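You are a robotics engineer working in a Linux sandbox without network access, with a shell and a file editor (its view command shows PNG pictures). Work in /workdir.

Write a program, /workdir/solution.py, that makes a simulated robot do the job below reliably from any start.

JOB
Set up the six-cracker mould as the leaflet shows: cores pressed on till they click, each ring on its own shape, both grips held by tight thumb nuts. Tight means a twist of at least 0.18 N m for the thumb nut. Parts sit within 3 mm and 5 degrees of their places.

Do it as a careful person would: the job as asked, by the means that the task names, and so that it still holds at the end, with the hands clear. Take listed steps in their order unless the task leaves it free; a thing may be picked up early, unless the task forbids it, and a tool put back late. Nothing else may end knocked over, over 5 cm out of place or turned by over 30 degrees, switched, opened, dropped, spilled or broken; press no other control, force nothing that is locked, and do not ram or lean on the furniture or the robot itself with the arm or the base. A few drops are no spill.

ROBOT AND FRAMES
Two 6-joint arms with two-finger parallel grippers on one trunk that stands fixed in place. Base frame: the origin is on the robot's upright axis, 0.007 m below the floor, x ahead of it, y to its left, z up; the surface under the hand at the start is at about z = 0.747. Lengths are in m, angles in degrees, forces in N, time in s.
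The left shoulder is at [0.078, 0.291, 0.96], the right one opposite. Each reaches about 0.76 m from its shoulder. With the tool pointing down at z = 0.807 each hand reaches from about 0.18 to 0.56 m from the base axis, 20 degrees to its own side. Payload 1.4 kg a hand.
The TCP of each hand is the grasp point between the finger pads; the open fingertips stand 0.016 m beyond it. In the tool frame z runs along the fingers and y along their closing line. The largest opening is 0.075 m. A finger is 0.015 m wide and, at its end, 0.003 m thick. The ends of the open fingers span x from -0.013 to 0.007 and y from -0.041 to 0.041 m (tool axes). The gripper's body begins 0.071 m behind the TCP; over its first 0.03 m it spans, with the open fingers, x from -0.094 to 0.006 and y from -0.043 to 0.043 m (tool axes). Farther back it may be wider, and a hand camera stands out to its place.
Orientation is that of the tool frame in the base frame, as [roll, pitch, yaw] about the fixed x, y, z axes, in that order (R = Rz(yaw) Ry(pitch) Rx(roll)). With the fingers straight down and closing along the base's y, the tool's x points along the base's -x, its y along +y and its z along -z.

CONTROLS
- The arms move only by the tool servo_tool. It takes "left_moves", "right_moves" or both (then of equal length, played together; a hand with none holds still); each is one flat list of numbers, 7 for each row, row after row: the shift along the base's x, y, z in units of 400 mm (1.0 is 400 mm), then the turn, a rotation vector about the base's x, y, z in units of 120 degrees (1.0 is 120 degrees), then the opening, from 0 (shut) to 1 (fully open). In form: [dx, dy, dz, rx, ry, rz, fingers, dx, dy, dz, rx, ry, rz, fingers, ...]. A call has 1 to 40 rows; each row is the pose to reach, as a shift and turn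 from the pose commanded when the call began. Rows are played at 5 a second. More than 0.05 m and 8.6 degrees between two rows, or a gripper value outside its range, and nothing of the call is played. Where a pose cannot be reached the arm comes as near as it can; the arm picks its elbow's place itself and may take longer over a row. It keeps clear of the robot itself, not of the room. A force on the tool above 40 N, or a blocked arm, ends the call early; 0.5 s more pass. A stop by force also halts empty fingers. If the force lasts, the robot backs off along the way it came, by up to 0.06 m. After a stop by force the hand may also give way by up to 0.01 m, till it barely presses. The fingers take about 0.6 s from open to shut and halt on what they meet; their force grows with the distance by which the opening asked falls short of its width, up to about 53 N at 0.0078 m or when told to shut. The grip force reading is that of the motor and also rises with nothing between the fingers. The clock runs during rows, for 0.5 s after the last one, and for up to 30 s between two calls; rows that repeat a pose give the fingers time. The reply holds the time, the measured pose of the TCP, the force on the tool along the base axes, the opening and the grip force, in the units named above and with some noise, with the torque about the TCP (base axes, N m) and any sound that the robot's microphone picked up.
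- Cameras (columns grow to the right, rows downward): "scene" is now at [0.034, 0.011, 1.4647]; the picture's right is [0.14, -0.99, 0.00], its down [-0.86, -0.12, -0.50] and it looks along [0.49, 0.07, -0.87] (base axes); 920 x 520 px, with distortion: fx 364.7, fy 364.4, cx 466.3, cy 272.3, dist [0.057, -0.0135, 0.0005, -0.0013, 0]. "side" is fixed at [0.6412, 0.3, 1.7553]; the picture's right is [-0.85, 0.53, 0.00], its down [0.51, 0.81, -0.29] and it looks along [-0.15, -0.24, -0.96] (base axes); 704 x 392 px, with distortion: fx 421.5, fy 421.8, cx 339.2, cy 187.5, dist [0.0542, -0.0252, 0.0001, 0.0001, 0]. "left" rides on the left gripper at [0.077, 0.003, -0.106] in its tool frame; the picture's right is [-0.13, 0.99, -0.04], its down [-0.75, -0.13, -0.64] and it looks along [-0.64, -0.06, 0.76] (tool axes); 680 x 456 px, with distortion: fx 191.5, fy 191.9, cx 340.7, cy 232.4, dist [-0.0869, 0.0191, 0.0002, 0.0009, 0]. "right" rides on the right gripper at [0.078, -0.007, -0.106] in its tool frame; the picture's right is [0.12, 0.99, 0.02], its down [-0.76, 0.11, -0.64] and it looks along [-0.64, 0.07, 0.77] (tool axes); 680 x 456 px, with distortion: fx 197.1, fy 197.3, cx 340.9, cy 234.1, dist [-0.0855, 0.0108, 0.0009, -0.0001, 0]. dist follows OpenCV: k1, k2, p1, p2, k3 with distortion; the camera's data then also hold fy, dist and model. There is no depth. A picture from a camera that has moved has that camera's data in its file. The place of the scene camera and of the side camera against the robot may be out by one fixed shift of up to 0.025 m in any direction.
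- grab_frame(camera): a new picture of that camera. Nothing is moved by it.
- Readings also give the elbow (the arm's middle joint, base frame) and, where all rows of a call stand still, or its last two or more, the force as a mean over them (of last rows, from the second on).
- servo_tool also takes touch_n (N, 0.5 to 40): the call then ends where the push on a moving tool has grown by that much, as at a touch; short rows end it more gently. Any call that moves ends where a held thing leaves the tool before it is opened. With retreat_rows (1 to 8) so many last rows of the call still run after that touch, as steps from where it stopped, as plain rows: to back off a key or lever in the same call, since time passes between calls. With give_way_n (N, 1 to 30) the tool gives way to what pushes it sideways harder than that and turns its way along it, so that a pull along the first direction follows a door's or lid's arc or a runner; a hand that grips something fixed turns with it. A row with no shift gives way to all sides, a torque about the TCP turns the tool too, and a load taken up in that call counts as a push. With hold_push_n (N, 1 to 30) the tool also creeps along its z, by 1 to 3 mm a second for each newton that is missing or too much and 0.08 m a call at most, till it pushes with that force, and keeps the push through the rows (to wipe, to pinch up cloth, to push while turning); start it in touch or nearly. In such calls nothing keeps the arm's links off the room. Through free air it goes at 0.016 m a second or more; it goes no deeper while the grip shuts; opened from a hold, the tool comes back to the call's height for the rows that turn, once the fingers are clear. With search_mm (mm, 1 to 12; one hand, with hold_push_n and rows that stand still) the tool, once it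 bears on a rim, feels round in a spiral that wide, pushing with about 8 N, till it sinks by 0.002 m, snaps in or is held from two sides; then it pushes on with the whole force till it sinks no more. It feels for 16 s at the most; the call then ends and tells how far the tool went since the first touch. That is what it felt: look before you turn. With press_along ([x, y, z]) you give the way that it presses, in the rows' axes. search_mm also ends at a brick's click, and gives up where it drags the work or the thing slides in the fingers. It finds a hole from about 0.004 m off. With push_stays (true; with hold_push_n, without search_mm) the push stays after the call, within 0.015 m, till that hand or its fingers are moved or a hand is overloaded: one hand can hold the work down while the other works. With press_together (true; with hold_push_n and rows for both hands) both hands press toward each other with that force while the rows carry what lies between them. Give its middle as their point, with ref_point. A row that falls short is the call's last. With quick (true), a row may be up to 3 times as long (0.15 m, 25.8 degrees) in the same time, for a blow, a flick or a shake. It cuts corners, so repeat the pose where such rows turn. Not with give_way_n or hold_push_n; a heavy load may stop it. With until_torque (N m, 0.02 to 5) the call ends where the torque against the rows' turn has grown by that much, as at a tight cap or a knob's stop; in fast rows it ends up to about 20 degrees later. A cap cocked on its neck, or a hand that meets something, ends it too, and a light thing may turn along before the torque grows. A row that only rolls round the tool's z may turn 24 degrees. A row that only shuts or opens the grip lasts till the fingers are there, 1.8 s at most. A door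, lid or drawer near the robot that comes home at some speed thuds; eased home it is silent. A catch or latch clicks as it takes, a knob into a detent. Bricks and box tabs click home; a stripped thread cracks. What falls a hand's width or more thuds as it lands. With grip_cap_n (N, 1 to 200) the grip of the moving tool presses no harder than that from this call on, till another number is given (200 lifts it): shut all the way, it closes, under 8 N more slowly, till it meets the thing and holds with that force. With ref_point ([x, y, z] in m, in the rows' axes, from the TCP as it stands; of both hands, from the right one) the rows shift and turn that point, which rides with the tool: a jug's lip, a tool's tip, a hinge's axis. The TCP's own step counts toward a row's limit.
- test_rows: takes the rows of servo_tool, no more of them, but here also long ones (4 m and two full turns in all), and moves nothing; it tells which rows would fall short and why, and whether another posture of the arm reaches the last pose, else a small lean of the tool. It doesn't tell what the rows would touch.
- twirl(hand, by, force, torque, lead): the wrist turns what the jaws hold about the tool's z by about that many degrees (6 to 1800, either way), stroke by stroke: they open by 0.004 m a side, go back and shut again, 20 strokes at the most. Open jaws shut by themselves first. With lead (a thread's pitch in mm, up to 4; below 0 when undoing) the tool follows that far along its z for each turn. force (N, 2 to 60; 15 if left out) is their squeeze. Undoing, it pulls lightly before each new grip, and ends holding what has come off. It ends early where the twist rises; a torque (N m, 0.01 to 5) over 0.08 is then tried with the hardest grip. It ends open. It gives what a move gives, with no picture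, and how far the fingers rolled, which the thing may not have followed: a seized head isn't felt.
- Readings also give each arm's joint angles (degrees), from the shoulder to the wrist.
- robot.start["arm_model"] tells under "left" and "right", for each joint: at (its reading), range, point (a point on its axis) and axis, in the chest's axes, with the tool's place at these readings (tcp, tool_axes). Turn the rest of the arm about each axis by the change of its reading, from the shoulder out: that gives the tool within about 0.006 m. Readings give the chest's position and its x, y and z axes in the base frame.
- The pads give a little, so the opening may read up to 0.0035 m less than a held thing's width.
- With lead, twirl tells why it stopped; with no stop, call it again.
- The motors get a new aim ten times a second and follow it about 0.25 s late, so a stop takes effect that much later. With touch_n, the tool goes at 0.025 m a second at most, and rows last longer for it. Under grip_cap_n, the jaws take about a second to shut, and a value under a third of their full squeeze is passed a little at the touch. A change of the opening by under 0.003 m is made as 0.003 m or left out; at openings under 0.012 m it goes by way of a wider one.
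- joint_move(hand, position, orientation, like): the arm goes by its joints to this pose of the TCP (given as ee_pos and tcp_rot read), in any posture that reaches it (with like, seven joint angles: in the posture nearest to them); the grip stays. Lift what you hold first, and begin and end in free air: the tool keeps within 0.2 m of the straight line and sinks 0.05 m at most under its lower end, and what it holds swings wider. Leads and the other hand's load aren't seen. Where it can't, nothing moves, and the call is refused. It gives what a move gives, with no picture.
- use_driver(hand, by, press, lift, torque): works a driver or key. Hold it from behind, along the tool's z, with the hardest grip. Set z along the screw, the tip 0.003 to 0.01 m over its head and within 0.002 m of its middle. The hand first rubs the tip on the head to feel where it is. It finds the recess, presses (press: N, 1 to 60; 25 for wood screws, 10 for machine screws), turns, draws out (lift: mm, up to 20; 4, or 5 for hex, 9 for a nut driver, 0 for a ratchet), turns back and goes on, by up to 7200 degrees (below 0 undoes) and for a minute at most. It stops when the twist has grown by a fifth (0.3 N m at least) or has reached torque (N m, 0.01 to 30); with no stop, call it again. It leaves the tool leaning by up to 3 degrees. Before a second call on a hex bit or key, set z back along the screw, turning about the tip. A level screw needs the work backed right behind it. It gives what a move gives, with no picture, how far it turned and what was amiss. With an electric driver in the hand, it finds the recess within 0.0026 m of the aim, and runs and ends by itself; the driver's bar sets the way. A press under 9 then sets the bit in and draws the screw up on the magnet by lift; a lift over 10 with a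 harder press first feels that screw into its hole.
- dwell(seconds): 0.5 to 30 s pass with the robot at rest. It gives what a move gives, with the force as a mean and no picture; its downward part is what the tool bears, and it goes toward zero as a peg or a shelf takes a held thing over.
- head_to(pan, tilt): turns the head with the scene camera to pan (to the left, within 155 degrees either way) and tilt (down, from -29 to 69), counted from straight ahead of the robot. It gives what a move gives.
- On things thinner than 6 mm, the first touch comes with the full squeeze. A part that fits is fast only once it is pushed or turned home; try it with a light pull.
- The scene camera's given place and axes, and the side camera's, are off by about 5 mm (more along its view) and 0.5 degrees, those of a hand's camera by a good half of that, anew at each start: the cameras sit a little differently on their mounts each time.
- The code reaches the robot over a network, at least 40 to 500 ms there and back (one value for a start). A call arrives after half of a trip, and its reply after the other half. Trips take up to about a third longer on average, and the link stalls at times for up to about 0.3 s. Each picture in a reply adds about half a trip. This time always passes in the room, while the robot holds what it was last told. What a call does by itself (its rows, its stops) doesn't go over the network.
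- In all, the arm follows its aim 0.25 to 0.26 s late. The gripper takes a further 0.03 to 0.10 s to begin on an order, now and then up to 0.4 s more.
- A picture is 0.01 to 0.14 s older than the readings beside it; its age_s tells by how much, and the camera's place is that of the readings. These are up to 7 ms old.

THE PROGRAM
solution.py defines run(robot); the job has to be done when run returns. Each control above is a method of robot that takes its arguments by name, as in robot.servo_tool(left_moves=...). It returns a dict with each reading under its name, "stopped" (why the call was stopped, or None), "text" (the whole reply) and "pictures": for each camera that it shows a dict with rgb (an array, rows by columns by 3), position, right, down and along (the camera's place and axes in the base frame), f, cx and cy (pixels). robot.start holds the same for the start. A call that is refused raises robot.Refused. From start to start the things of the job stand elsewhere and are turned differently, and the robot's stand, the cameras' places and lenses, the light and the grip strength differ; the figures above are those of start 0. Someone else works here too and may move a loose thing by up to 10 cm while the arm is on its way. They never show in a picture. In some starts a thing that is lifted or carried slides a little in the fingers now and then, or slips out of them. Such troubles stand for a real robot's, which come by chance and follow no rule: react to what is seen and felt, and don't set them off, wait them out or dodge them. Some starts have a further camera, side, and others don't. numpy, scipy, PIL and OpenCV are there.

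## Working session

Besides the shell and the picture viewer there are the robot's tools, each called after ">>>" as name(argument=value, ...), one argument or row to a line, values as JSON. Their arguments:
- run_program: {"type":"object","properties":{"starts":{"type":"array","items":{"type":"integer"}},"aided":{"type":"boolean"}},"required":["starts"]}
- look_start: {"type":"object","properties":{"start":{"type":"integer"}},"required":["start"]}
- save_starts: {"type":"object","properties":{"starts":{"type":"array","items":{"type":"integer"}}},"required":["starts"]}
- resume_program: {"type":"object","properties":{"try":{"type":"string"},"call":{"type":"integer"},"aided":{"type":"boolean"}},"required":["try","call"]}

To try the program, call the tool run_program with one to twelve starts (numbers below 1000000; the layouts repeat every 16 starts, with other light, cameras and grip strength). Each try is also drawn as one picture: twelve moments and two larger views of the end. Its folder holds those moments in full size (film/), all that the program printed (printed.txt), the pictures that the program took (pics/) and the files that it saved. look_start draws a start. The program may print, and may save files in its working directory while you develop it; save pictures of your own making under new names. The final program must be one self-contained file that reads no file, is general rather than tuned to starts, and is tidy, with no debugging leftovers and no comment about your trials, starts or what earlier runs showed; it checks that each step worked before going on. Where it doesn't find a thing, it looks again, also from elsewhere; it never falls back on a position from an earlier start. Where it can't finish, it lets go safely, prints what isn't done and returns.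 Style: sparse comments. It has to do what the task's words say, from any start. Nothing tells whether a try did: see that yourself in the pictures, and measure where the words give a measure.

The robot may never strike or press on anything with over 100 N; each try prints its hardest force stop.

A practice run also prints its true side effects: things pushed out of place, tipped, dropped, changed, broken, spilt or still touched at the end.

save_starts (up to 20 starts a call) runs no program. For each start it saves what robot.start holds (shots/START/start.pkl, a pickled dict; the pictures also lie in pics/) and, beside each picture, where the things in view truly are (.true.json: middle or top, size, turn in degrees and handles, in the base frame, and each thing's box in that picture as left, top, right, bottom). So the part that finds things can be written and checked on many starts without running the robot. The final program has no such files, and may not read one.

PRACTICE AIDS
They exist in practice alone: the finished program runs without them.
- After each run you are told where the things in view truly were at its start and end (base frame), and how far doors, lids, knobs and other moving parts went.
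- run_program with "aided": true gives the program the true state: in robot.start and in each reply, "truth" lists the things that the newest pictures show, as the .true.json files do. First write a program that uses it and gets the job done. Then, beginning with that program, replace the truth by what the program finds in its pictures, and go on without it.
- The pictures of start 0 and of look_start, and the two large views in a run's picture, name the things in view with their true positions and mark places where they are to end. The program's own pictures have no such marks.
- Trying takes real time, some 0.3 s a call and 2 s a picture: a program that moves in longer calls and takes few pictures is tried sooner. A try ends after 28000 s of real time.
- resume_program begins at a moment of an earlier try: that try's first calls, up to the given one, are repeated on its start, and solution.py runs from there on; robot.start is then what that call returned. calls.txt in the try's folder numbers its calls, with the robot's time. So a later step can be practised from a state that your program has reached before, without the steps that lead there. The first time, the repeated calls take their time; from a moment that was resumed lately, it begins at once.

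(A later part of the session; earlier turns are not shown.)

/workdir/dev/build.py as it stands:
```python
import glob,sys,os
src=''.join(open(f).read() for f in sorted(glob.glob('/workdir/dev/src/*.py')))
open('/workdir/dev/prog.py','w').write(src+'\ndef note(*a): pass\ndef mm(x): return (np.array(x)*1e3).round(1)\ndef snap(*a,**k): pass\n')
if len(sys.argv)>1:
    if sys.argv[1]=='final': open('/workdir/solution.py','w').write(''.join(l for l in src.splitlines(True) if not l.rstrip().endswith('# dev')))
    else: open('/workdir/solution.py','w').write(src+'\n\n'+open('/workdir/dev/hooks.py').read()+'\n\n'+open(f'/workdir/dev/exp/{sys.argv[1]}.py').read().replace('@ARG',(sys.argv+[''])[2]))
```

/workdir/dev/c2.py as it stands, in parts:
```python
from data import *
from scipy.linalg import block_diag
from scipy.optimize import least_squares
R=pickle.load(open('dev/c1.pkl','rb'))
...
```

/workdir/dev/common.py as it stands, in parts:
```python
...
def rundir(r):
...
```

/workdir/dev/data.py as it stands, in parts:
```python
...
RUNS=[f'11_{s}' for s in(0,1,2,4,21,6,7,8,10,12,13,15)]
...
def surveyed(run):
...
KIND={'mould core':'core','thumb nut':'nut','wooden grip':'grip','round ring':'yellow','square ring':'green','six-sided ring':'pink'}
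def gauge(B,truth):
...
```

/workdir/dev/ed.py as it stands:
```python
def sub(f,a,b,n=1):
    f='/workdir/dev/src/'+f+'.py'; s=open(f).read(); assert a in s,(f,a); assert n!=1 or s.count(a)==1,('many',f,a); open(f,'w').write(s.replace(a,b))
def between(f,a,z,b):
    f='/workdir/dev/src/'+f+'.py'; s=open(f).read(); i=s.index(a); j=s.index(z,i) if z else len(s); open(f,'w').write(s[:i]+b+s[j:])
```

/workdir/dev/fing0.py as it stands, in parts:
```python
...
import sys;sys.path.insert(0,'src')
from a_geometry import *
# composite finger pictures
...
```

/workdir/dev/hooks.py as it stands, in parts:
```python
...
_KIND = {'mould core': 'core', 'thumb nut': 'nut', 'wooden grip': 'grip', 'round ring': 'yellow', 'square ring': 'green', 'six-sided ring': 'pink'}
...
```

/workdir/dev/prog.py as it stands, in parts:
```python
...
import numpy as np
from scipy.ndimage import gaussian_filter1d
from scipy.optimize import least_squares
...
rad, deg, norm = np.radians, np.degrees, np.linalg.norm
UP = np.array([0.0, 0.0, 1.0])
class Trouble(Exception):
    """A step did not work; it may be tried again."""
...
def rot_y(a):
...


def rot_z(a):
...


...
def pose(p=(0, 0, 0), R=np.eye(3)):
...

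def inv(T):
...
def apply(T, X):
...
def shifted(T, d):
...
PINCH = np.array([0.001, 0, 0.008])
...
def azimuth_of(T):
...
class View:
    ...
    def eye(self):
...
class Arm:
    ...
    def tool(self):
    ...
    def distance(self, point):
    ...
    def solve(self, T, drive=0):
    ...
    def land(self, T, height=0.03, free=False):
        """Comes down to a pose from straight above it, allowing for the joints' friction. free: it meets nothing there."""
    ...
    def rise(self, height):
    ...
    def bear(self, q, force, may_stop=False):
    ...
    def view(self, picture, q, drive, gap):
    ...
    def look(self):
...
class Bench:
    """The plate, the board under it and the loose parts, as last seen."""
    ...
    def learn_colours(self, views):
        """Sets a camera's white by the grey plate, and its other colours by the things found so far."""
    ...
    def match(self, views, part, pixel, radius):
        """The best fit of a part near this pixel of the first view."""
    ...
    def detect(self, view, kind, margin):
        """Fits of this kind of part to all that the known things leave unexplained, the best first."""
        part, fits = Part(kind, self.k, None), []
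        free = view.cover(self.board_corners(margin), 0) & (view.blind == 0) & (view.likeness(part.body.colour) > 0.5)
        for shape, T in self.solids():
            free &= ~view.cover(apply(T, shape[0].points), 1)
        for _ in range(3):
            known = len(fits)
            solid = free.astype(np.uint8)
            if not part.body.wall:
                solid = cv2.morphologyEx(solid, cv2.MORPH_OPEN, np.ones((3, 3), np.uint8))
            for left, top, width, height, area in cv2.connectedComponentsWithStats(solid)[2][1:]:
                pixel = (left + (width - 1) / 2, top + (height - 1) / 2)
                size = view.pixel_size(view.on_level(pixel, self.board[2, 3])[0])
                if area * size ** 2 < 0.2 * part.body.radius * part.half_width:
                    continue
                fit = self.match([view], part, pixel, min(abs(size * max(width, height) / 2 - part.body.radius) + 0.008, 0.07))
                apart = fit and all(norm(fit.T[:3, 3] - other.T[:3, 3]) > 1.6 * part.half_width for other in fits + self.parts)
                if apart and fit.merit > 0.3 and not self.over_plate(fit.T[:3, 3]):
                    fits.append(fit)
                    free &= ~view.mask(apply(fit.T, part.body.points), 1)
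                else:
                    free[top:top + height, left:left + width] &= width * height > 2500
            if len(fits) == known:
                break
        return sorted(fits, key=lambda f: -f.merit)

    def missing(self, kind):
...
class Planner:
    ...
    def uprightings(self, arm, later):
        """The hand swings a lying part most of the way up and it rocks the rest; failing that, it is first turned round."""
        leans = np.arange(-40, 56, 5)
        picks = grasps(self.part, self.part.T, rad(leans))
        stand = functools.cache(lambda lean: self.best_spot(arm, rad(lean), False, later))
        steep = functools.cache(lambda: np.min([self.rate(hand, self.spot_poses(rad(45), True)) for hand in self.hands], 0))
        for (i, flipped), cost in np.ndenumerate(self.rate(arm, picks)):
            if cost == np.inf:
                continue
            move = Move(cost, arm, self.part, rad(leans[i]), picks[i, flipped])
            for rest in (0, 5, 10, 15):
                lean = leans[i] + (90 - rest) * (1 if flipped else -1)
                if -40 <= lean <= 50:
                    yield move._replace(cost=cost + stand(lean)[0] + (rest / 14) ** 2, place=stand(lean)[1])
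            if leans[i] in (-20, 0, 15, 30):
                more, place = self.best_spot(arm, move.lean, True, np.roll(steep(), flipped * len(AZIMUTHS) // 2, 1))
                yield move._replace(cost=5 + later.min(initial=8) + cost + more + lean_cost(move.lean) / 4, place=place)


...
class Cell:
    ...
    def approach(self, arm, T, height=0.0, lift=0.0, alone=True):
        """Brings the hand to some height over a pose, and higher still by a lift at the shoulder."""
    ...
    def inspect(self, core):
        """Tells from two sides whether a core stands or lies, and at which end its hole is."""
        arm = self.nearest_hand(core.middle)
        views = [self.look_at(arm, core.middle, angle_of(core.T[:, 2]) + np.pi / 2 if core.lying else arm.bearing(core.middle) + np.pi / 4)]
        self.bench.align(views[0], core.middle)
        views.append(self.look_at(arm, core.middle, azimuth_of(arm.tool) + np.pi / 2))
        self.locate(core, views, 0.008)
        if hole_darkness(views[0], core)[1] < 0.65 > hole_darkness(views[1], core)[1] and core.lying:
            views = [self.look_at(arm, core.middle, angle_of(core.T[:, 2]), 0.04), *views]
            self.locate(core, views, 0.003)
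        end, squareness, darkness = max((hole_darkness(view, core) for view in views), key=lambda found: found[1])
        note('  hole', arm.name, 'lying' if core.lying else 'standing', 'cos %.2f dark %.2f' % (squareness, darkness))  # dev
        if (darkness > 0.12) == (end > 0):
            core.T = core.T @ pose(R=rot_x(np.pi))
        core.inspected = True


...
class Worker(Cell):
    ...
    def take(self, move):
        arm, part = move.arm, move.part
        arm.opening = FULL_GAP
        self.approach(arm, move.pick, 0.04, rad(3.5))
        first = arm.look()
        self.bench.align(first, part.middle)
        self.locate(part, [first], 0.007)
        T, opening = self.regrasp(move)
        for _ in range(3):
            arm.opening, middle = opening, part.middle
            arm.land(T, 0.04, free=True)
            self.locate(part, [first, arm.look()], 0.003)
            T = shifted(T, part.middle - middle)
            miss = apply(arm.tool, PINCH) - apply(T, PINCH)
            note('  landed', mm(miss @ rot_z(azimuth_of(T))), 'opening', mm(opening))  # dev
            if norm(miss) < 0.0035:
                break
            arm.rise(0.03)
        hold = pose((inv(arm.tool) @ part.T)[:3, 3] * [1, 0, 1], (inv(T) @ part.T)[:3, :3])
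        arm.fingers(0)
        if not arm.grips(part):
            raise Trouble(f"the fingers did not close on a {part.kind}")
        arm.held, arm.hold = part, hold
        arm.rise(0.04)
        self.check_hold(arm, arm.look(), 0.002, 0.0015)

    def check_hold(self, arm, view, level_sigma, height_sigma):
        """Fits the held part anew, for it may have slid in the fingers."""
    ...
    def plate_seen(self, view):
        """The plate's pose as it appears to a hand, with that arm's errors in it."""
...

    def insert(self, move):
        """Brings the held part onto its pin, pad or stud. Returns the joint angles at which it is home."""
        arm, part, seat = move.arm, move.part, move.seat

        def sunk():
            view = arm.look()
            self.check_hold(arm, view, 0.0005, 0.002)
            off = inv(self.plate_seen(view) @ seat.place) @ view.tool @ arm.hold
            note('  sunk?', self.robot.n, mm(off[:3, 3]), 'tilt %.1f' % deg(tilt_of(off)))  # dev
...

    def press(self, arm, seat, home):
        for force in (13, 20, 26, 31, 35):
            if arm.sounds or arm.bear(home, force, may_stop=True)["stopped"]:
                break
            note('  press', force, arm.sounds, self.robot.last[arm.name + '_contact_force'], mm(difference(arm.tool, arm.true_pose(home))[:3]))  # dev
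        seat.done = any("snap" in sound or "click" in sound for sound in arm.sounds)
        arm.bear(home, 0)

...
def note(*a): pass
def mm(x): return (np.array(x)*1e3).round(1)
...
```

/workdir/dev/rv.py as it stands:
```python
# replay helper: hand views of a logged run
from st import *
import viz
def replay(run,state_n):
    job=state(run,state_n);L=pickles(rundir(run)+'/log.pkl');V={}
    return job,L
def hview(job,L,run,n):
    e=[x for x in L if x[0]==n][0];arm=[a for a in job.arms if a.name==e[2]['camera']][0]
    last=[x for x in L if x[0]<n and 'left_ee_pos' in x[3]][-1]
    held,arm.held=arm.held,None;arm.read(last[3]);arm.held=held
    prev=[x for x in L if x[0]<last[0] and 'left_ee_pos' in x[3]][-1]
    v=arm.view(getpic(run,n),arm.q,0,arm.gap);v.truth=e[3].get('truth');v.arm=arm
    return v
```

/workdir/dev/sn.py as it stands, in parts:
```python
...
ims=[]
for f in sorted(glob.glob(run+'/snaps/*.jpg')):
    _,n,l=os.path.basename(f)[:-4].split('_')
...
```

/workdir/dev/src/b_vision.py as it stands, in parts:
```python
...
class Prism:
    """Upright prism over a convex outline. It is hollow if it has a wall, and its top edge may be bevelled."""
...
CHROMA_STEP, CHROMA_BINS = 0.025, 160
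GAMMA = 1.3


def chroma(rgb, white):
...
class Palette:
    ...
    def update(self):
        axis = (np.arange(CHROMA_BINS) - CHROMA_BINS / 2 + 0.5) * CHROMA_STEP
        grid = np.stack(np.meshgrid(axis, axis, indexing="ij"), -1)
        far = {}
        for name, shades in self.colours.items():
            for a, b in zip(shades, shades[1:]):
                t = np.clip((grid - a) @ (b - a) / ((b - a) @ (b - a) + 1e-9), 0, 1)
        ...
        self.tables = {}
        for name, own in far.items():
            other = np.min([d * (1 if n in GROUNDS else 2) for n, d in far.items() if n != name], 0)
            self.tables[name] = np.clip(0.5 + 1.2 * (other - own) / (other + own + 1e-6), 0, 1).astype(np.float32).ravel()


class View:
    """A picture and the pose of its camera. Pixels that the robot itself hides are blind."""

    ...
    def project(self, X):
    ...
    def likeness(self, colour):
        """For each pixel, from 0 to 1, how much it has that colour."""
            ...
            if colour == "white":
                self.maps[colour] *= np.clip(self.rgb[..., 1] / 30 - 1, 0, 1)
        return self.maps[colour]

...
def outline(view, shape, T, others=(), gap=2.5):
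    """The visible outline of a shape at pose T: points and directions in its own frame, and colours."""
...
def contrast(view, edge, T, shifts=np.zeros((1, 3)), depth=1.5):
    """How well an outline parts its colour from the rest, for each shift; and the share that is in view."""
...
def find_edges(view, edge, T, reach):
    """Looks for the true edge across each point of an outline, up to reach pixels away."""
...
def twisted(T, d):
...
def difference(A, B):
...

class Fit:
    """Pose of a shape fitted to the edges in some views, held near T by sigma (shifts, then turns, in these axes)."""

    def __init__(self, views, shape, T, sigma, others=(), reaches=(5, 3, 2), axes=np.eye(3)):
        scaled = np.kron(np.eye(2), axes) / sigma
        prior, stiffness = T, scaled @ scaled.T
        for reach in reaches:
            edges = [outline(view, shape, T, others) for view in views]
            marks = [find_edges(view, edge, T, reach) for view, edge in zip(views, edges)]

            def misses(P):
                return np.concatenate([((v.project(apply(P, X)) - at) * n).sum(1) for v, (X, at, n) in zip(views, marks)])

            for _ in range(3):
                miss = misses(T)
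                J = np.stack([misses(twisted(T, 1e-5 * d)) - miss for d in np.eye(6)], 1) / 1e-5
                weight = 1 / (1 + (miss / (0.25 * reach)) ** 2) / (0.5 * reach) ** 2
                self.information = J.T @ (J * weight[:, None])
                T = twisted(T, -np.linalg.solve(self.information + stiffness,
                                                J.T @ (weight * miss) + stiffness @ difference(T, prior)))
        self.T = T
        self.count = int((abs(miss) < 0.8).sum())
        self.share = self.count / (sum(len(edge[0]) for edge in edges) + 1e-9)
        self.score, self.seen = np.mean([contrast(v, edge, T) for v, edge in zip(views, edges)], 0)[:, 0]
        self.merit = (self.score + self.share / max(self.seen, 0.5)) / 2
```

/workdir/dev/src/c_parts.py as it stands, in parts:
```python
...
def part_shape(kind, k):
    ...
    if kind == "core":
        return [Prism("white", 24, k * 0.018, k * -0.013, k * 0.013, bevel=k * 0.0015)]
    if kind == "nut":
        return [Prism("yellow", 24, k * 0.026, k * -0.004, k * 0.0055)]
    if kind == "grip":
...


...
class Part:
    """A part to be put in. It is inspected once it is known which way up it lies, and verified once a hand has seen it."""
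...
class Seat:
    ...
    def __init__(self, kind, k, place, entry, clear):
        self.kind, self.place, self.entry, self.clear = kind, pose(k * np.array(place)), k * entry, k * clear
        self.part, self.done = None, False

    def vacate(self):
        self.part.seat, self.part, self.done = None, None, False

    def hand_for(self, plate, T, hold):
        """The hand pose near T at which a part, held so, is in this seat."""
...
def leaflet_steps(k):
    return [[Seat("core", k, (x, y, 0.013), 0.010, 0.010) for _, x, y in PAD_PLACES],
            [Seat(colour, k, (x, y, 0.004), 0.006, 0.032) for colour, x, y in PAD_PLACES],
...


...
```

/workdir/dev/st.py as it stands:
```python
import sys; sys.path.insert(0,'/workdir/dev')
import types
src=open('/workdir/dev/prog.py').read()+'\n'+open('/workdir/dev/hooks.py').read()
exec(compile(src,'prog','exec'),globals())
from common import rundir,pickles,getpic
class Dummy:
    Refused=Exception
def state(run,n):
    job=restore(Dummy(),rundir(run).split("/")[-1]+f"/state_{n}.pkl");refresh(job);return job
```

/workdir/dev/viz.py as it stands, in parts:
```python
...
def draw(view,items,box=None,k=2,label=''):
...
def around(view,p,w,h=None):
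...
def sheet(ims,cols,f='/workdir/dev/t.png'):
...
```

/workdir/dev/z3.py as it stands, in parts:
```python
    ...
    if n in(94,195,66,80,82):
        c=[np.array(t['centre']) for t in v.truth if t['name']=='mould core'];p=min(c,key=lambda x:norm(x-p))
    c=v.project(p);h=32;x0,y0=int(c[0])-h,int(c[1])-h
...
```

View /workdir/dev/t.png

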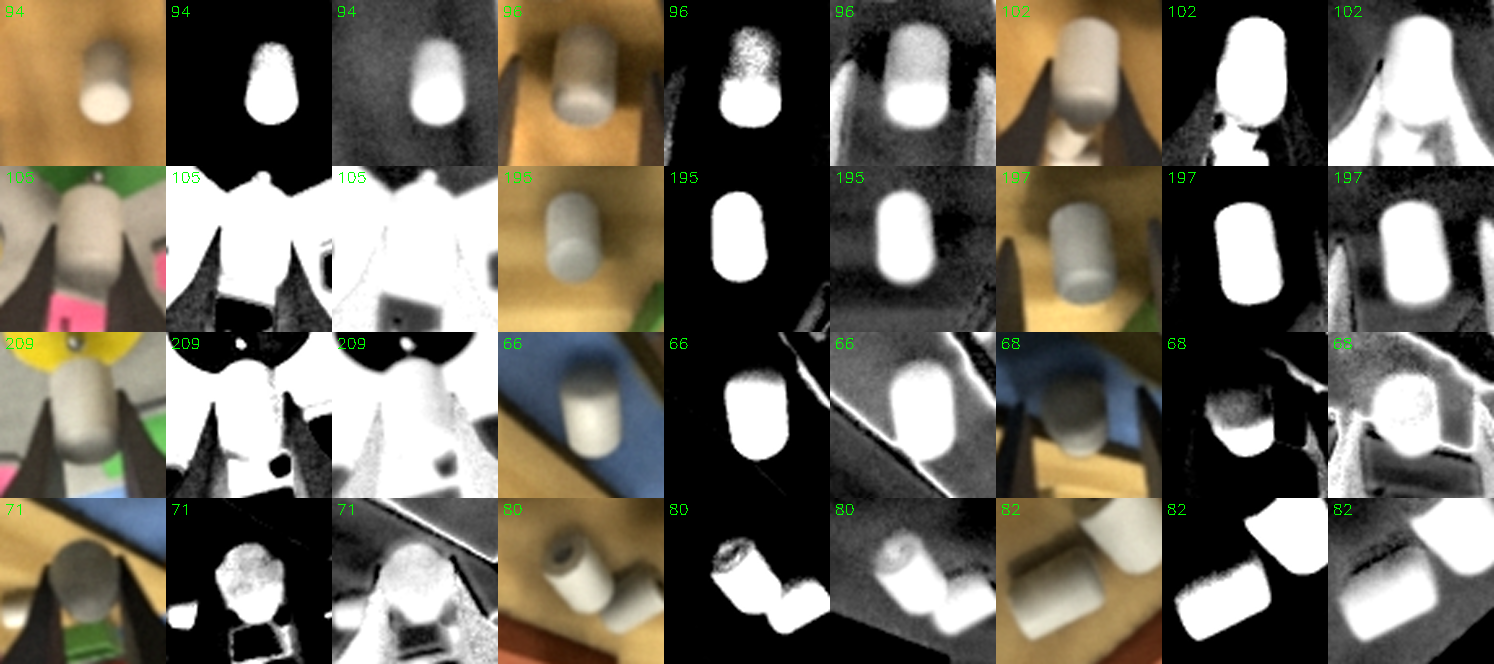

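```bash
cd /workdir && cat > /tmp/e.py <<'EOF'
import sys; sys.path.insert(0,'/workdir/dev')
from ed import *
sub('b_vision','''.astype(np.float32).ravel()
''','''.astype(np.float32).ravel()
        # White in the shade takes on much of the colour round it.
        tinge = np.max([grid @ c.mean(0) / norm(c.mean(0)) ** 2 for name, c in self.colours.items() if name != "white"], 0)
        self.tables["white"] = np.clip(1.3 - 1.2 * tinge, 0, 1).astype(np.float32).ravel()
''')
sub('b_vision','np.clip(self.rgb[..., 1] / 30 - 1, 0, 1)','np.clip(self.rgb[..., 1] / 20 - 1, 0, 1)')
between('b_vision','class Fit:',None,'''class Fit:
    """Pose of a shape fitted to the edges in some views, held near T by sigma (shifts, then turns, in these axes).

    Blur and shade move all edges in or out alike; that swell is fitted too, so that it does not pass for distance."""

    def __init__(self, views, shape, T, sigma, others=(), reaches=(5, 3, 2), axes=np.eye(3)):
        scaled = np.kron(np.eye(2), axes) / sigma
        prior, stiffness, swell = T, block_diag(scaled @ scaled.T, SWELL), 0.0
        for reach in reaches:
            edges = [outline(view, shape, T, others) for view in views]
            marks = [find_edges(view, edge, T, reach) for view, edge in zip(views, edges)]

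            def misses(P):
                return swell + np.concatenate([((v.project(apply(P, X)) - at) * n).sum(1) for v, (X, at, n) in zip(views, marks)])

            for _ in range(3):
                miss = misses(T)
                J = np.stack([(misses(twisted(T, 1e-5 * d)) - miss) / 1e-5 for d in np.eye(6)] + [np.ones(len(miss))], 1)
                weight = 1 / (1 + (miss / (0.25 * reach)) ** 2) / (0.5 * reach) ** 2
                normal = J.T @ (J * weight[:, None])
                step = -np.linalg.solve(normal + stiffness, J.T @ (weight * miss) + stiffness @ np.r_[difference(T, prior), swell])
                T, swell = twisted(T, step[:6]), swell + step[6]
        self.T, self.information = T, normal[:6, :6]
        self.swell = swell  # dev
        self.count = int((abs(miss) < 0.8).sum())
        self.share = self.count / (sum(len(edge[0]) for edge in edges) + 1e-9)
        self.score, self.seen = np.mean([contrast(v, edge, T) for v, edge in zip(views, edges)], 0)[:, 0]
        self.merit = (self.score + self.share / max(self.seen, 0.5)) / 2
''')
sub('b_vision','GAMMA = 1.3\n','GAMMA = 1.3\nSWELL = 4.0\n')
sub('a_geometry','from scipy.ndimage','from scipy.linalg import block_diag\nfrom scipy.ndimage')
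sub('f_bench','(view.likeness(part.body.colour) > 0.5)','(view.likeness(part.body.colour) > (0.7 if kind == "core" else 0.5))')
EOF
python3 /tmp/e.py; python3 dev/build.py; cat > dev/z4.py <<'EOF'
# two-view core fits of run 27 against the truth
from rv import *
import st
job,L=replay('27_0',462);B=job.bench
tr=[r['truth'] for n,_,_,r in L if r.get('truth') and n<=462][-1]
C=np.array([t['centre'] for t in tr if t['name']=='mould core'])
S=np.array([(B.plate@s.place)[:3,3] for s in B.steps[0] if s.done]);A=np.array([C[norm(C-s,axis=1).argmin()] for s in S]);print('gauge',mm(S-A))
d=(S-A).mean(0)
j0=state('27_0',59);R=[]
for p in j0.bench.parts:
    t=min([t for t in L[58][3]['truth'] if st._KIND.get(t['name'])==p.kind],key=lambda t:norm(p.middle-t['centre']))
    if p.kind!='core' and norm(p.middle-t['centre'])<.02: R.append((t['centre'],p.middle))
a,c=np.array(R).transpose(1,0,2);za=(a-a.mean(0))@[1,1j,0];zc=(c-c.mean(0))@[1,1j,0];Rz=rot_z(np.angle((zc*za.conj()).sum()));G=pose(c.mean(0)-Rz@a.mean(0),Rz);print('scale',abs(zc).sum()/abs(za).sum(),mm(apply(G,A)-S))
import glob,os,collections
cnt=collections.Counter(int(os.path.basename(f).split('_')[1]) for f in glob.glob(rundir('27_0')+'/snaps/*_core.jpg'))
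ns=sorted(cnt);pairs=[(a,b) for a,b in zip(ns,ns[1:]) if cnt[a]==1 and b==a+2]
B.parts=[]
VS={p:[hview(job,L,'27_0',n) for n in p] for p in pairs}
for sw,bev in ((1e4,.0015),(4,.0015),(1,.0015),(4,.002),(4,.0025)):
  st.SWELL=sw;E=[]
  for p in pairs:
    vs=VS[p];t=min([t for t in vs[1].truth if t['name']=='mould core'],key=lambda t:norm(t['centre']-vs[1].tool[:3,3]))
    c=apply(G,t['centre']);part=Part('core',B.k,pose(c));part.shape=[Prism('white',24,B.k*.018,-B.k*.013,B.k*.013,bevel=B.k*bev)]
    az=azimuth_of(vs[1].tool)
    Rs=[np.eye(3)] if t['tilt']<20 else [rot_z(az+f)@rot_y(np.pi/2) for f in(0,np.pi)]
    fs=[]
    for R in Rs:
        part.T=pose(c,R);part.inspected=True;fs.append(B.match(vs,part,vs[0].project(c),0.005))
    f=max(fs,key=lambda f:f.merit)
    E.append([p[1],t['tilt'],*mm((f.T[:3,3]-c)@rot_z(az)),f.merit,f.swell])
  E=np.array(E);print(sw,bev)
  if (sw,bev)==(4,.002): print(E.round(2))
  for m in (E[:,1]<20,E[:,1]>20): print('  ',E[m,2:].mean(0).round(2),E[m,2:].std(0).round(2))
EOF
python3 dev/z4.py
```

```text
gauge [[-5.2 -3.9  1.5]
 [-5.8 -3.9  1.5]
 [-5.4 -3.5  1.5]
 [-6.  -4.2  1.5]]
scale 1.0045661933469845 [[ 0.6 -0.6  0.5]
 [ 1.3 -0.1  0.5]
 [ 0.4 -0.3  0.5]
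 [ 0.5  0.4  0.5]]
10000.0 0.0015
   [ 2.05 -1.08 -0.3   0.65 -0.  ] [3.21 3.45 0.94 0.13 0.  ]
   [-0.65  0.88  0.42  0.53 -0.  ] [2.06 2.59 1.58 0.07 0.  ]
4 0.0015
   [ 1.7  -1.05  0.    0.66 -0.11] [3.45 3.39 0.82 0.15 0.09]
   [-0.79  0.77  1.28  0.59 -0.45] [2.27 2.57 1.52 0.08 0.34]
1 0.0015
   [ 1.85 -1.1  -0.15  0.65 -0.18] [3.17 3.38 1.14 0.15 0.16]
   [-0.89  0.77  1.72  0.6  -0.62] [2.33 2.56 1.71 0.07 0.47]
4 0.002
[[ 68.    90.     0.     1.3    0.8    0.61  -0.22]
 [ 96.     0.     0.3    4.     0.9    0.72  -0.19]
 [153.    90.    -3.1    2.6    2.     0.68  -0.77]
 [179.    90.     1.9   -3.8    0.7    0.6   -0.03]
 [197.     0.    -2.4   -0.4   -2.1    0.85  -0.26]
 [247.    90.     3.2   -2.4   -1.5    0.54   0.49]
 [267.    90.     2.3    0.7    4.1    0.4   -0.37]
 [288.     0.     5.1   -4.2    0.4    0.55   0.07]
 [342.    90.    -3.8   -2.3   -0.3    0.72  -0.17]
 [362.    90.     1.1    4.4   -0.9    0.65  -0.71]
 [386.    90.     0.9   -2.7    3.4    0.54  -0.33]
 [411.     0.     5.1   -4.1    0.3    0.49   0.12]
 [472.    90.    -2.9    2.3    1.9    0.56  -0.74]
 [502.    90.    -2.5    2.5    1.9    0.64  -0.68]
 [532.    90.    -3.2    2.4    2.     0.65  -0.85]
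 [564.    90.    -2.4    2.5   -1.7    0.6   -0.41]
 [596.    90.    -2.5    2.2   -0.4    0.68  -0.66]]
   [ 2.02 -1.17 -0.13  0.65 -0.06] [3.22 3.36 1.16 0.14 0.16]
   [-0.85  0.75  0.92  0.6  -0.42] [2.37 2.52 1.75 0.08 0.36]
4 0.0025
   [ 2.   -1.12  0.1   0.65  0.05] [3.14 3.37 1.23 0.14 0.08]
   [-0.82  0.78  1.26  0.61 -0.42] [2.29 2.54 1.47 0.08 0.39]
```

```bash
cd /workdir && cat > dev/z5.py <<'EOF'
from rv import *
import st,glob,os
job,L=replay('27_0',462);B=job.bench;allp=B.parts
sn=[(int(os.path.basename(f).split('_')[1]),os.path.basename(f)[:-4].split('_')[2]) for f in sorted(glob.glob(rundir('27_0')+'/snaps/*.jpg'))]
st.snap=lambda *a:0;st.note=lambda *a:0
cases=[]
for miss in (108,212,297,423):
    held=sorted({n for n,l in sn if l=='held' and n<=miss})[-3:];co=[n for n,l in sn if l=='core' and n<held[0]]
    first=max(n for n in co if co.count(n)==1);cases.append([hview(job,L,'27_0',n) for n in [first,co[-1]]+held]);print(first,co[-1],held)
rs=Bench.rest_sigma
for sw,bev,sz,ln in ((1e4,.0015,.0025,.013),(4,.0015,.0025,.013),(1,.0015,.0025,.013),(4,.002,.0025,.013),(4,.0025,.0025,.013),(4,.002,.0012,.013),(4,.002,.0002,.013),(4,.002,.0012,.0125)):
    st.SWELL=sw;out=[]
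    Bench.rest_sigma=lambda s,p,T,v:[.01,.01,sz,.003,.003,.5]
    for vs in cases:
        a=vs[0].arm;B.parts=[];c=apply(vs[1].tool,PINCH)-.003*UP
        part=Part('core',B.k,pose(c));part.shape=[Prism('white',24,B.k*.018,-B.k*.013,B.k*(2*ln-.013),bevel=B.k*bev)];part.inspected=True
        f=B.match(vs,part,vs[0].project(c),0.008);a.held=part;a.hold=inv(vs[1].tool)@f.T;a.hold[1,3]=0;a.gap=2*part.half_width-.001;part.T=f.T
        job.check_hold(a,vs[2],.002,.0015);job.check_hold(a,vs[3],.001,.002);job.check_hold(a,vs[4],.0005,.002)
        Pl=job.plate_seen(vs[4]);out.append([mm((inv(Pl)@vs[4].tool@a.hold)[2,3]-B.k*.013),mm(f.T[2,3]-B.board[2,3]-B.k*.013),f.swell,f.merit]);a.held=None
    print(sw,bev,sz,ln,*np.array(out).T.round(2))
EOF
python3 dev/z5.py
```

```text
94 99 [102, 105, 108]
195 203 [206, 209, 212]
286 288 [291, 294, 297]
409 414 [417, 420, 423]Traceback (most recent call last):
  File "/workdir/dev/z5.py", line 17, in <module>
    f=B.match(vs,part,vs[0].project(c),0.008);a.held=part;a.hold=inv(vs[1].tool)@f.T;a.hold[1,3]=0;a.gap=2*part.half_width-.001;part.T=f.T
                                                                                 ^^^
AttributeError: 'NoneType' object has no attribute 'T'
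```

```bash
cd /workdir && sed -i 's/f=B.match(vs,part/f=B.match(vs[:2],part/' dev/z5.py && python3 dev/z5.py
```

```text
94 99 [102, 105, 108]
195 203 [206, 209, 212]
286 288 [291, 294, 297]
409 414 [417, 420, 423]
10000.0 0.0015 0.0025 0.013 [7.7 7.9 6.6 6.8] [-1.  -3.8 -0.3  0. ] [-0. -0.  0.  0.] [0.8  0.86 0.55 0.5 ]
4 0.0015 0.0025 0.013 [8.  8.2 6.5 6.4] [-0.6 -3.7 -0.5 -0.1] [-0.18 -0.3  -0.    0.05] [0.81 0.85 0.54 0.5 ]
1 0.0015 0.0025 0.013 [7.8 8.5 7.3 6.3] [-0.7 -3.6 -0.5 -0.1] [-0.2  -0.36 -0.01  0.09] [0.8  0.86 0.54 0.51]
4 0.002 0.0025 0.013 [8.6 8.8 6.8 6.4] [ 0.  -3.3 -0.4 -0.1] [-0.14 -0.18  0.16  0.22] [0.78 0.87 0.56 0.51]
4 0.0025 0.0025 0.013 [8.9 9.2 6.7 6.9] [ 0.4 -3.  -0.3  0.5] [-0.14  0.1   0.19  0.16] [0.8  0.83 0.54 0.49]
4 0.002 0.0012 0.013 [9.2 9.1 6.9 6. ] [ 0.7 -2.9 -0.2 -0.6] [-0.25 -0.19  0.13  0.3 ] [0.76 0.84 0.56 0.51]
4 0.002 0.0002 0.013 [10.3  9.6  7.1  5. ] [ 1.9 -2.  -0.  -2. ] [-0.38 -0.06  0.1   0.39] [0.75 0.82 0.56 0.44]
4 0.002 0.0012 0.0125 [9.7 9.9 9.1 7.7] [ 1.4 -2.4  2.5  1.6] [-0.02 -0.04  0.    0.14] [0.76 0.79 0.53 0.5 ]
```

```bash
cd /workdir && cat > dev/z6.py <<'EOF'
from rv import *
import st,glob,os
job,L=replay('27_0',462);B=job.bench
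st.snap=lambda *a:0;st.note=lambda *a:0
ims=[]
for ns in ([94,99,102,105,108],[195,203,206,209,212],[286,288,291,294,297],[409,414,417,420,423]):
    vs=[hview(job,L,'27_0',n) for n in ns]
    a=vs[0].arm;B.parts=[];c=apply(vs[1].tool,PINCH)-.003*UP
    part=Part('core',B.k,pose(c));part.shape=[Prism('white',24,B.k*.018,-B.k*.013,B.k*.013,bevel=B.k*.002)];part.inspected=True
    f=B.match(vs[:2],part,vs[0].project(c),0.008);a.held=part;a.hold=inv(vs[1].tool)@f.T;a.hold[1,3]=0;a.gap=2*part.half_width-.001;part.T=f.T
    for v in vs[:2]: ims.append(viz.draw(v,[(part.shape,f.T)],viz.around(v,f.T[:3,3],30),5))
    for v,s in zip(vs[2:],((.002,.0015),(.001,.002),(.0005,.002))):
        job.check_hold(a,v,*s);T=v.tool@a.hold;ims.append(viz.draw(v,[(part.shape,T)],viz.around(v,T[:3,3],30),5,'%.1f'%(1e3*norm(v.eye-T[:3,3]))))
viz.sheet(ims,5)
EOF
python3 dev/z6.py
```

```text
(no output)
```

View /workdir/dev/t.png

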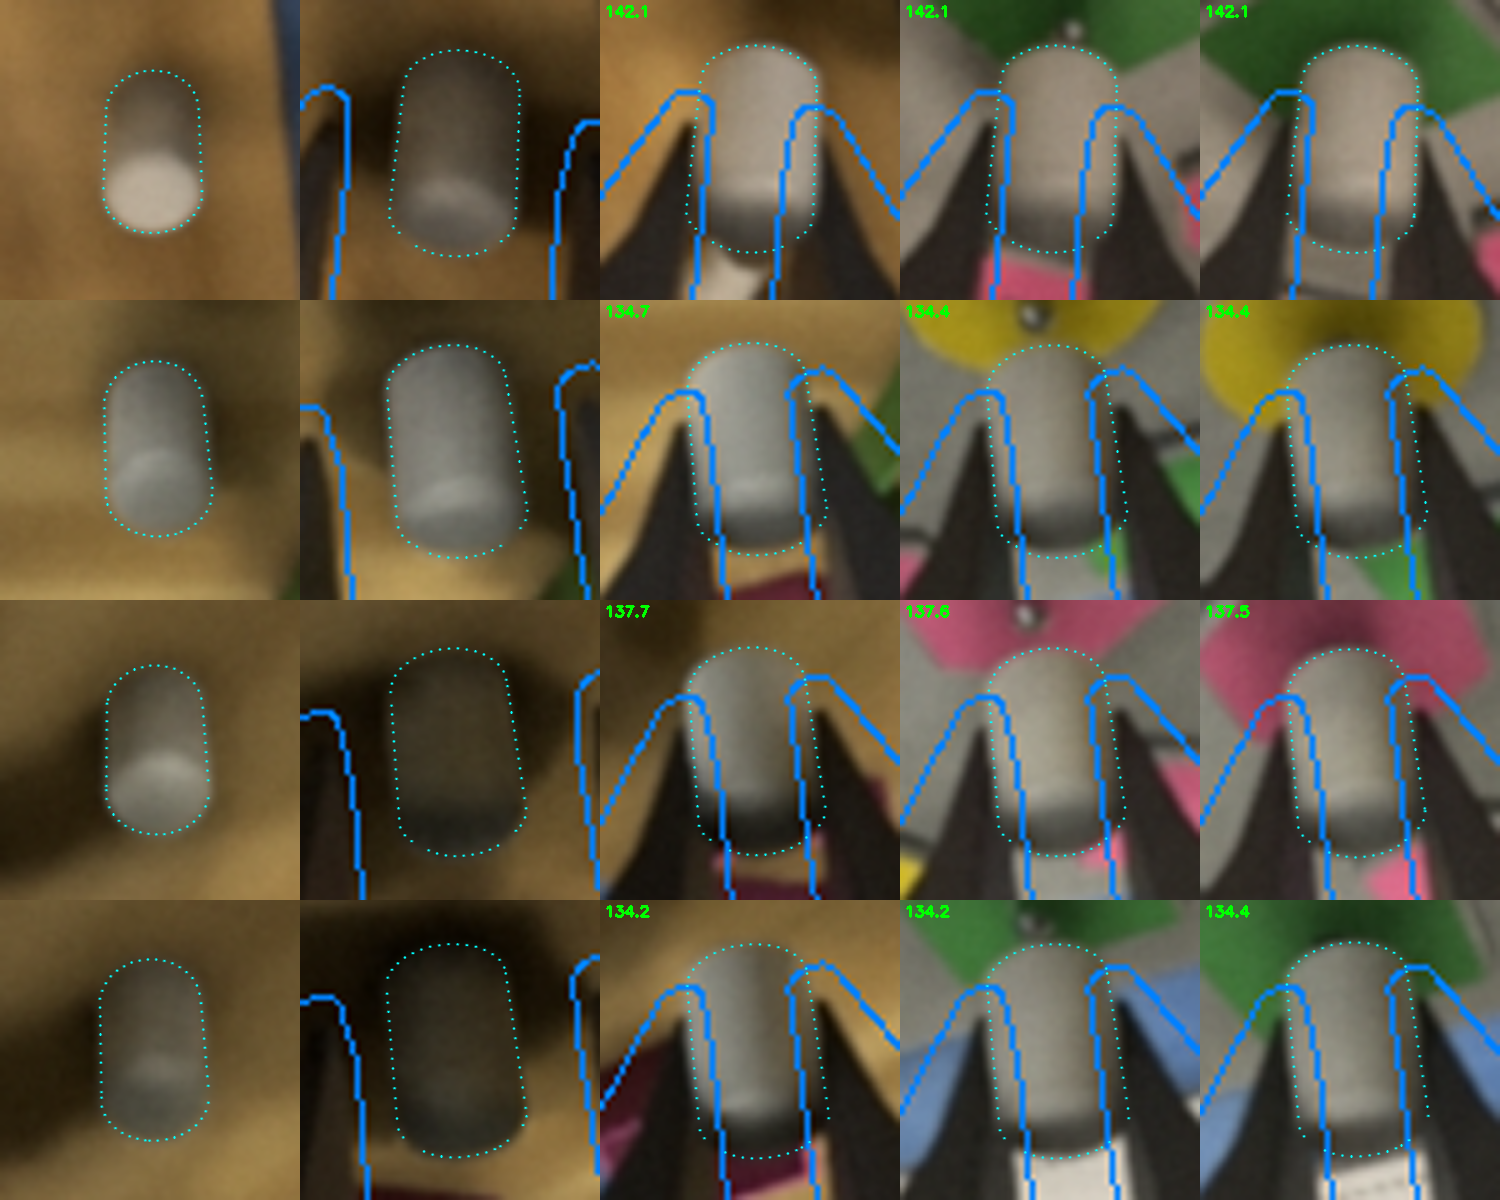

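```bash
cd /workdir && sed -i 's/bevel=k \* 0.0015/bevel=k * 0.0022/' dev/src/c_parts.py && python3 dev/build.py && grep -n -B6 -A3 -E "TROUBLE (82|138)" runs/027_start0/notes.txt; cat > dev/z7.py <<'EOF'
from rv import *
import st
st.snap=lambda *a:0;st.note=print
ims=[]
for sn,ns in ((59,(80,82)),(134,(136,138))):
    job,L=replay('27_0',sn);B=job.bench
    vs=[hview(job,L,'27_0',n) for n in ns]
    p=apply(vs[0].tool,PINCH)-.055*UP
    for v in vs: ims.append(viz.draw(v,[(q.shape,q.T) for q in B.parts],viz.around(v,p,90),2))
viz.sheet(ims,4)
EOF
python3 dev/z7.py
```

```text
12-  locate core [ 0.1  0.1 -0.1] tilt 90 merit 0.56
13-  landed [-0.1  1.7 -0.6] opening 30.4
14-  held [ 1.3 -0.   0.6] [-0.   2.2  0. ] merit 0.61 gap -1.1
15-  held [-0.4 -0.  -0.3] [-0.   1.6  0. ] merit 0.53 gap -1.1
16-  set down [-0.4 -1.5  4.3] tilt 5
17-  align 4 [0. 0. 0.]
18:TROUBLE 82 a core is not where it was seen ['advance', 'deliver', 'inspect', 'locate']
19-plate [ 0.   0.   0.   0.  -0.  -0.7] 0.99
20-STATE 87 0 0 0 0
21-  align 4 [0. 0. 0.]
--
45-  sunk? 124 [ 3.2  3.5 -2.4] tilt 2.3
46-  press 13 ['heard: snap'] [-2.6, 0.0, 18.3] [-1.6  0.5 -7.9]
47-  confirm near right core [0.  0.  0.4] tilt 0.2 merit 0.51
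48-plate [ 0.4  0.2  0.   0.  -0.   0.9] 0.99
49-STATE 134 1 0 0 0
50-  align 3 [0. 0. 0.]
51:TROUBLE 138 a core is not where it was seen ['advance', 'deliver', 'inspect', 'locate']
52-plate [ 0.  -0.1 -0.   0.  -0.   0.3] 0.99
53-STATE 143 1 0 0 0
54-  align 4 [0. 0. 0.]
```

View /workdir/dev/t.png

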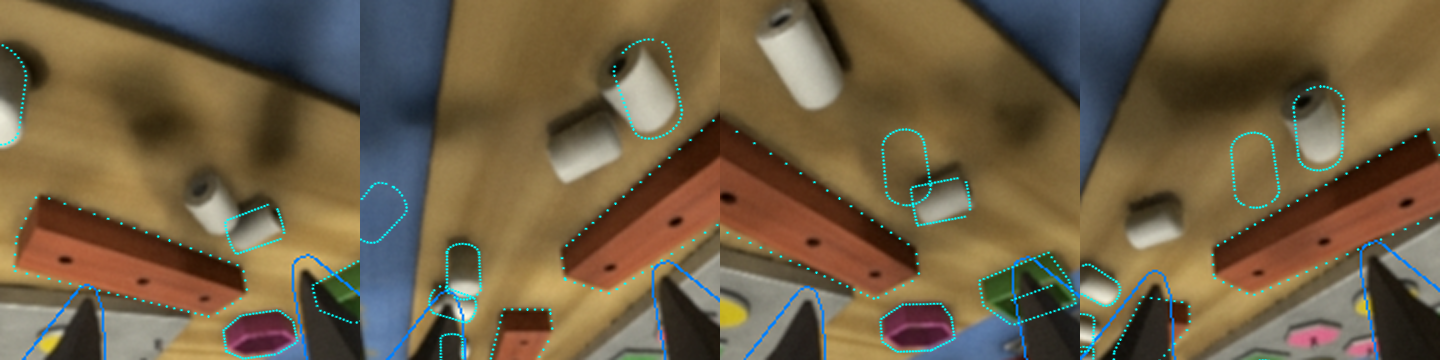

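```bash
cd /workdir && cat > /tmp/e.py <<'EOF'
import sys; sys.path.insert(0,'/workdir/dev')
from ed import *
sub('i_handling','''        for _ in range(3):
            arm.opening, middle = opening, part.middle''','''        for tolerance in (0.003, 0.004, 0.005):
            arm.opening, middle = opening, part.middle''')
sub('i_handling','''            if norm(miss) < 0.0035:
                break
            arm.rise(0.03)
''','''            if norm(miss) < tolerance:
                break
            arm.rise(0.03)
        else:
            raise Trouble(f"the hand does not get to a {part.kind}")
''')
between('i_handling','    def insert(self','    def press(self','''    def sight_seat(self, arm, seat):
        """The plate, the held part's offset from its seat, and the line of sight to that part per unit of height."""
        view = arm.look()
        self.check_hold(arm, view, 0.0007, 0.002)
        plate, middle = self.plate_seen(view), (view.tool @ arm.hold)[:3, 3]
        return plate, middle - (plate @ seat.place)[:3, 3], (view.eye - middle) / (view.eye - middle)[2]

    def insert(self, move):
        """Brings the held part onto its pin, pad or stud, and returns the joint angles at which it is home.

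        One camera tells poorly how far off the part is held. A part that misses rests at a known height, which tells it."""
        arm, part, seat = move.arm, move.part, move.seat
        self.approach(arm, move.place, seat.clear + 0.03)
        arm.land(shifted(move.place, (seat.clear + 0.01) * UP), 0.02, free=True)
        plate = self.sight_seat(arm, seat)[0]
        note('  plate seen', mm(difference(plate @ seat.place, self.bench.plate @ seat.place)))  # dev
        T, drift, arm.sounds = move.place, np.zeros(3), []
        for step in seat.tries:
            T = seat.hand_for(plate, T, arm.hold)
            aside = rot_z(azimuth_of(T)) @ step
            home = shifted(T, aside - drift)
            arm.land(shifted(home, (seat.entry - 0.003) * UP), seat.clear - seat.entry + 0.022)
            arm.bear(arm.solve(home), 3)
            _, off, sight = self.sight_seat(arm, seat)
            note('  peck', self.robot.n, part.kind, mm(off @ rot_z(azimuth_of(T))), 'aimed', mm(step[:2]), 'drift', mm(drift @ rot_z(azimuth_of(T)))[:2], 'motor', mm(difference(arm.tool, home)[:3] @ rot_z(azimuth_of(T))))  # dev
            if off[2] < min(0.4 * seat.entry, 0.005) and norm(step) < 0.003:
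                seat.part, part.seat = part, seat
                return arm.solve(home)
            drift += 0.4 * np.clip(off - aside, -0.003, 0.003) * [1, 1, 0]
            if part.kind in ("core", "nut"):
                arm.hold = shifted(arm.hold, np.clip(seat.entry - off[2], -0.005, 0.005) * sight @ T[:3, :3])
        raise Trouble(f"the {seat} does not go on")

''')
sub('c_parts','''        self.part, self.done = None, False

    def vacate''','''        self.part, self.done = None, False
        along = [(x, 0, 0) for x in (0, 0, 0, 1, -1, 0, 2, -2)]
        self.tries = 0.001 * np.array(along) if kind != "nut" else 0.0005 * np.array([(0, 7, 0)] + 3 * along)

    def vacate''')
sub('c_parts','(x, y, 0.013), 0.010, 0.010)','(x, y, 0.013), 0.0095, 0.010)')
sub('c_parts','k * 0.026, k * -0.004, k * 0.0055)]','k * 0.026, k * -0.004, k * 0.0075, bevel=k * 0.0025)]')
sub('h_cell','darkness > 0.12','darkness > 0.25')
sub('g_plan','for rest in (0, 5, 10, 15):','for rest in (0, 5, 10, 15, 20):')
EOF
python3 /tmp/e.py; python3 dev/build.py
cat > dev/z8.py <<'EOF'
from data import *
ims=[];R={}
for run in RUNS:
    D=surveyed(run);B=D['B']
    for a in D['arms'].values():
        vs=[a.view(*s) for b,s,_ in D['cal'] if b is a]
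        if vs: B.learn_colours(vs)
    G=gauge(B,D['truth']);print(run,{k:B.missing(k) for k in P.COUNTS if B.missing(k)},[round(p.merit,2) for p in B.parts if p.kind in('core','nut')],'extra',[p.kind for p in B.parts if min(np.linalg.norm(p.middle-P.apply(G,t['centre'])) for t in D['truth'] if KIND[t['name']]==p.kind)>.012])
    for a,shot,t,tr in D['thing']:
        if 'nut' not in t['name'] or t['tilt']>3: continue
        v=a.view(*shot);c=P.apply(G,t['centre']);part=min([p for p in B.parts if p.kind=='nut'],key=lambda p:np.linalg.norm(p.middle-c));k=B.k;sh=part.shape
        for lo,hi,bv in ((-4,5.5,0),(-4,7.5,2.5),(-4,7.5,1.5),(-4,7.5,3.5),(-3,7.5,2.5),(-2,7.5,2.5),(-3,7.5,1.5),(-2,7.5,1.5)):
            part.shape=[P.Prism('yellow',24,k*.026,k*lo/1e3,k*hi/1e3,bevel=k*bv/1e3)]
            f=B.match([v],part,v.project(part.middle),0.012)
            if not f: continue
            R.setdefault((lo,hi,bv),[]).append((f.merit,f.share,f.swell))
            if (lo,hi,bv)==(-4,7.5,2.5): ims.append(draw(v,[(part.shape,f.T)],around(v,f.T[:3,3],int(v.focal[0]*.13)),250/(2*int(v.focal[0]*.13)),f'{run[3:]} {f.merit:.2f}'))
        part.shape=sh
for k,v in R.items(): print(k,np.mean(v,0),len(v))
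sheet(ims[:18],6)
EOF
python3 dev/z8.py
```

```text
11_0 {} [np.float64(0.71), np.float64(0.44), np.float64(0.9), np.float64(0.81), np.float64(0.81), np.float64(0.79), np.float64(0.71), np.float64(0.66)] extra []
11_1 {} [np.float64(0.68), np.float64(0.46), np.float64(0.92), np.float64(0.87), np.float64(0.85), np.float64(0.83), np.float64(0.8), np.float64(0.65)] extra []
11_2 {} [np.float64(0.79), np.float64(0.37), np.float64(0.88), np.float64(0.87), np.float64(0.83), np.float64(0.71), np.float64(0.7), np.float64(0.53)] extra ['nut', 'core']
11_4 {} [np.float64(0.89), np.float64(0.72), np.float64(0.92), np.float64(0.82), np.float64(0.82), np.float64(0.8), np.float64(0.72), np.float64(0.61)] extra []
11_21 {} [np.float64(0.73), np.float64(0.76), np.float64(0.93), np.float64(0.91), np.float64(0.89), np.float64(0.87), np.float64(0.82), np.float64(0.79)] extra []
11_6 {} [np.float64(0.74), np.float64(0.72), np.float64(0.88), np.float64(0.86), np.float64(0.82), np.float64(0.8), np.float64(0.76), np.float64(0.74)] extra ['core']
11_7 {} [np.float64(0.83), np.float64(0.77), np.float64(0.93), np.float64(0.83), np.float64(0.79), np.float64(0.79), np.float64(0.75), np.float64(0.63)] extra []
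11_8 {} [np.float64(0.77), np.float64(0.58), np.float64(0.91), np.float64(0.89), np.float64(0.82), np.float64(0.81), np.float64(0.77), np.float64(0.62)] extra []
11_10 {} [np.float64(0.71), np.float64(0.69), np.float64(0.93), np.float64(0.86), np.float64(0.78), np.float64(0.78), np.float64(0.76), np.float64(0.58)] extra []
11_12 {} [np.float64(0.73), np.float64(0.65), np.float64(0.8), np.float64(0.78), np.float64(0.77), np.float64(0.74), np.float64(0.69), np.float64(0.55)] extra []
11_13 {} [np.float64(0.68), np.float64(0.58), np.float64(0.92), np.float64(0.88), np.float64(0.88), np.float64(0.87), np.float64(0.77), np.float64(0.71)] extra []
11_15 {} [np.float64(0.8), np.float64(0.69), np.float64(0.92), np.float64(0.88), np.float64(0.81), np.float64(0.81), np.float64(0.78), np.float64(0.74)] extra []
(-4, 5.5, 0) [ 0.799   0.8282 -0.2858] 22
(-4, 7.5, 2.5) [ 0.8135  0.8427 -0.1811] 22
(-4, 7.5, 1.5) [ 0.7945  0.8264 -0.3318] 22
(-4, 7.5, 3.5) [ 0.8186  0.8342 -0.0138] 22
(-3, 7.5, 2.5) [ 0.8184  0.8427 -0.0959] 22
(-2, 7.5, 2.5) [0.817  0.8371 0.0005] 22
(-3, 7.5, 1.5) [ 0.8091  0.8401 -0.2528] 22
(-2, 7.5, 1.5) [ 0.8205  0.8486 -0.1703] 22
```

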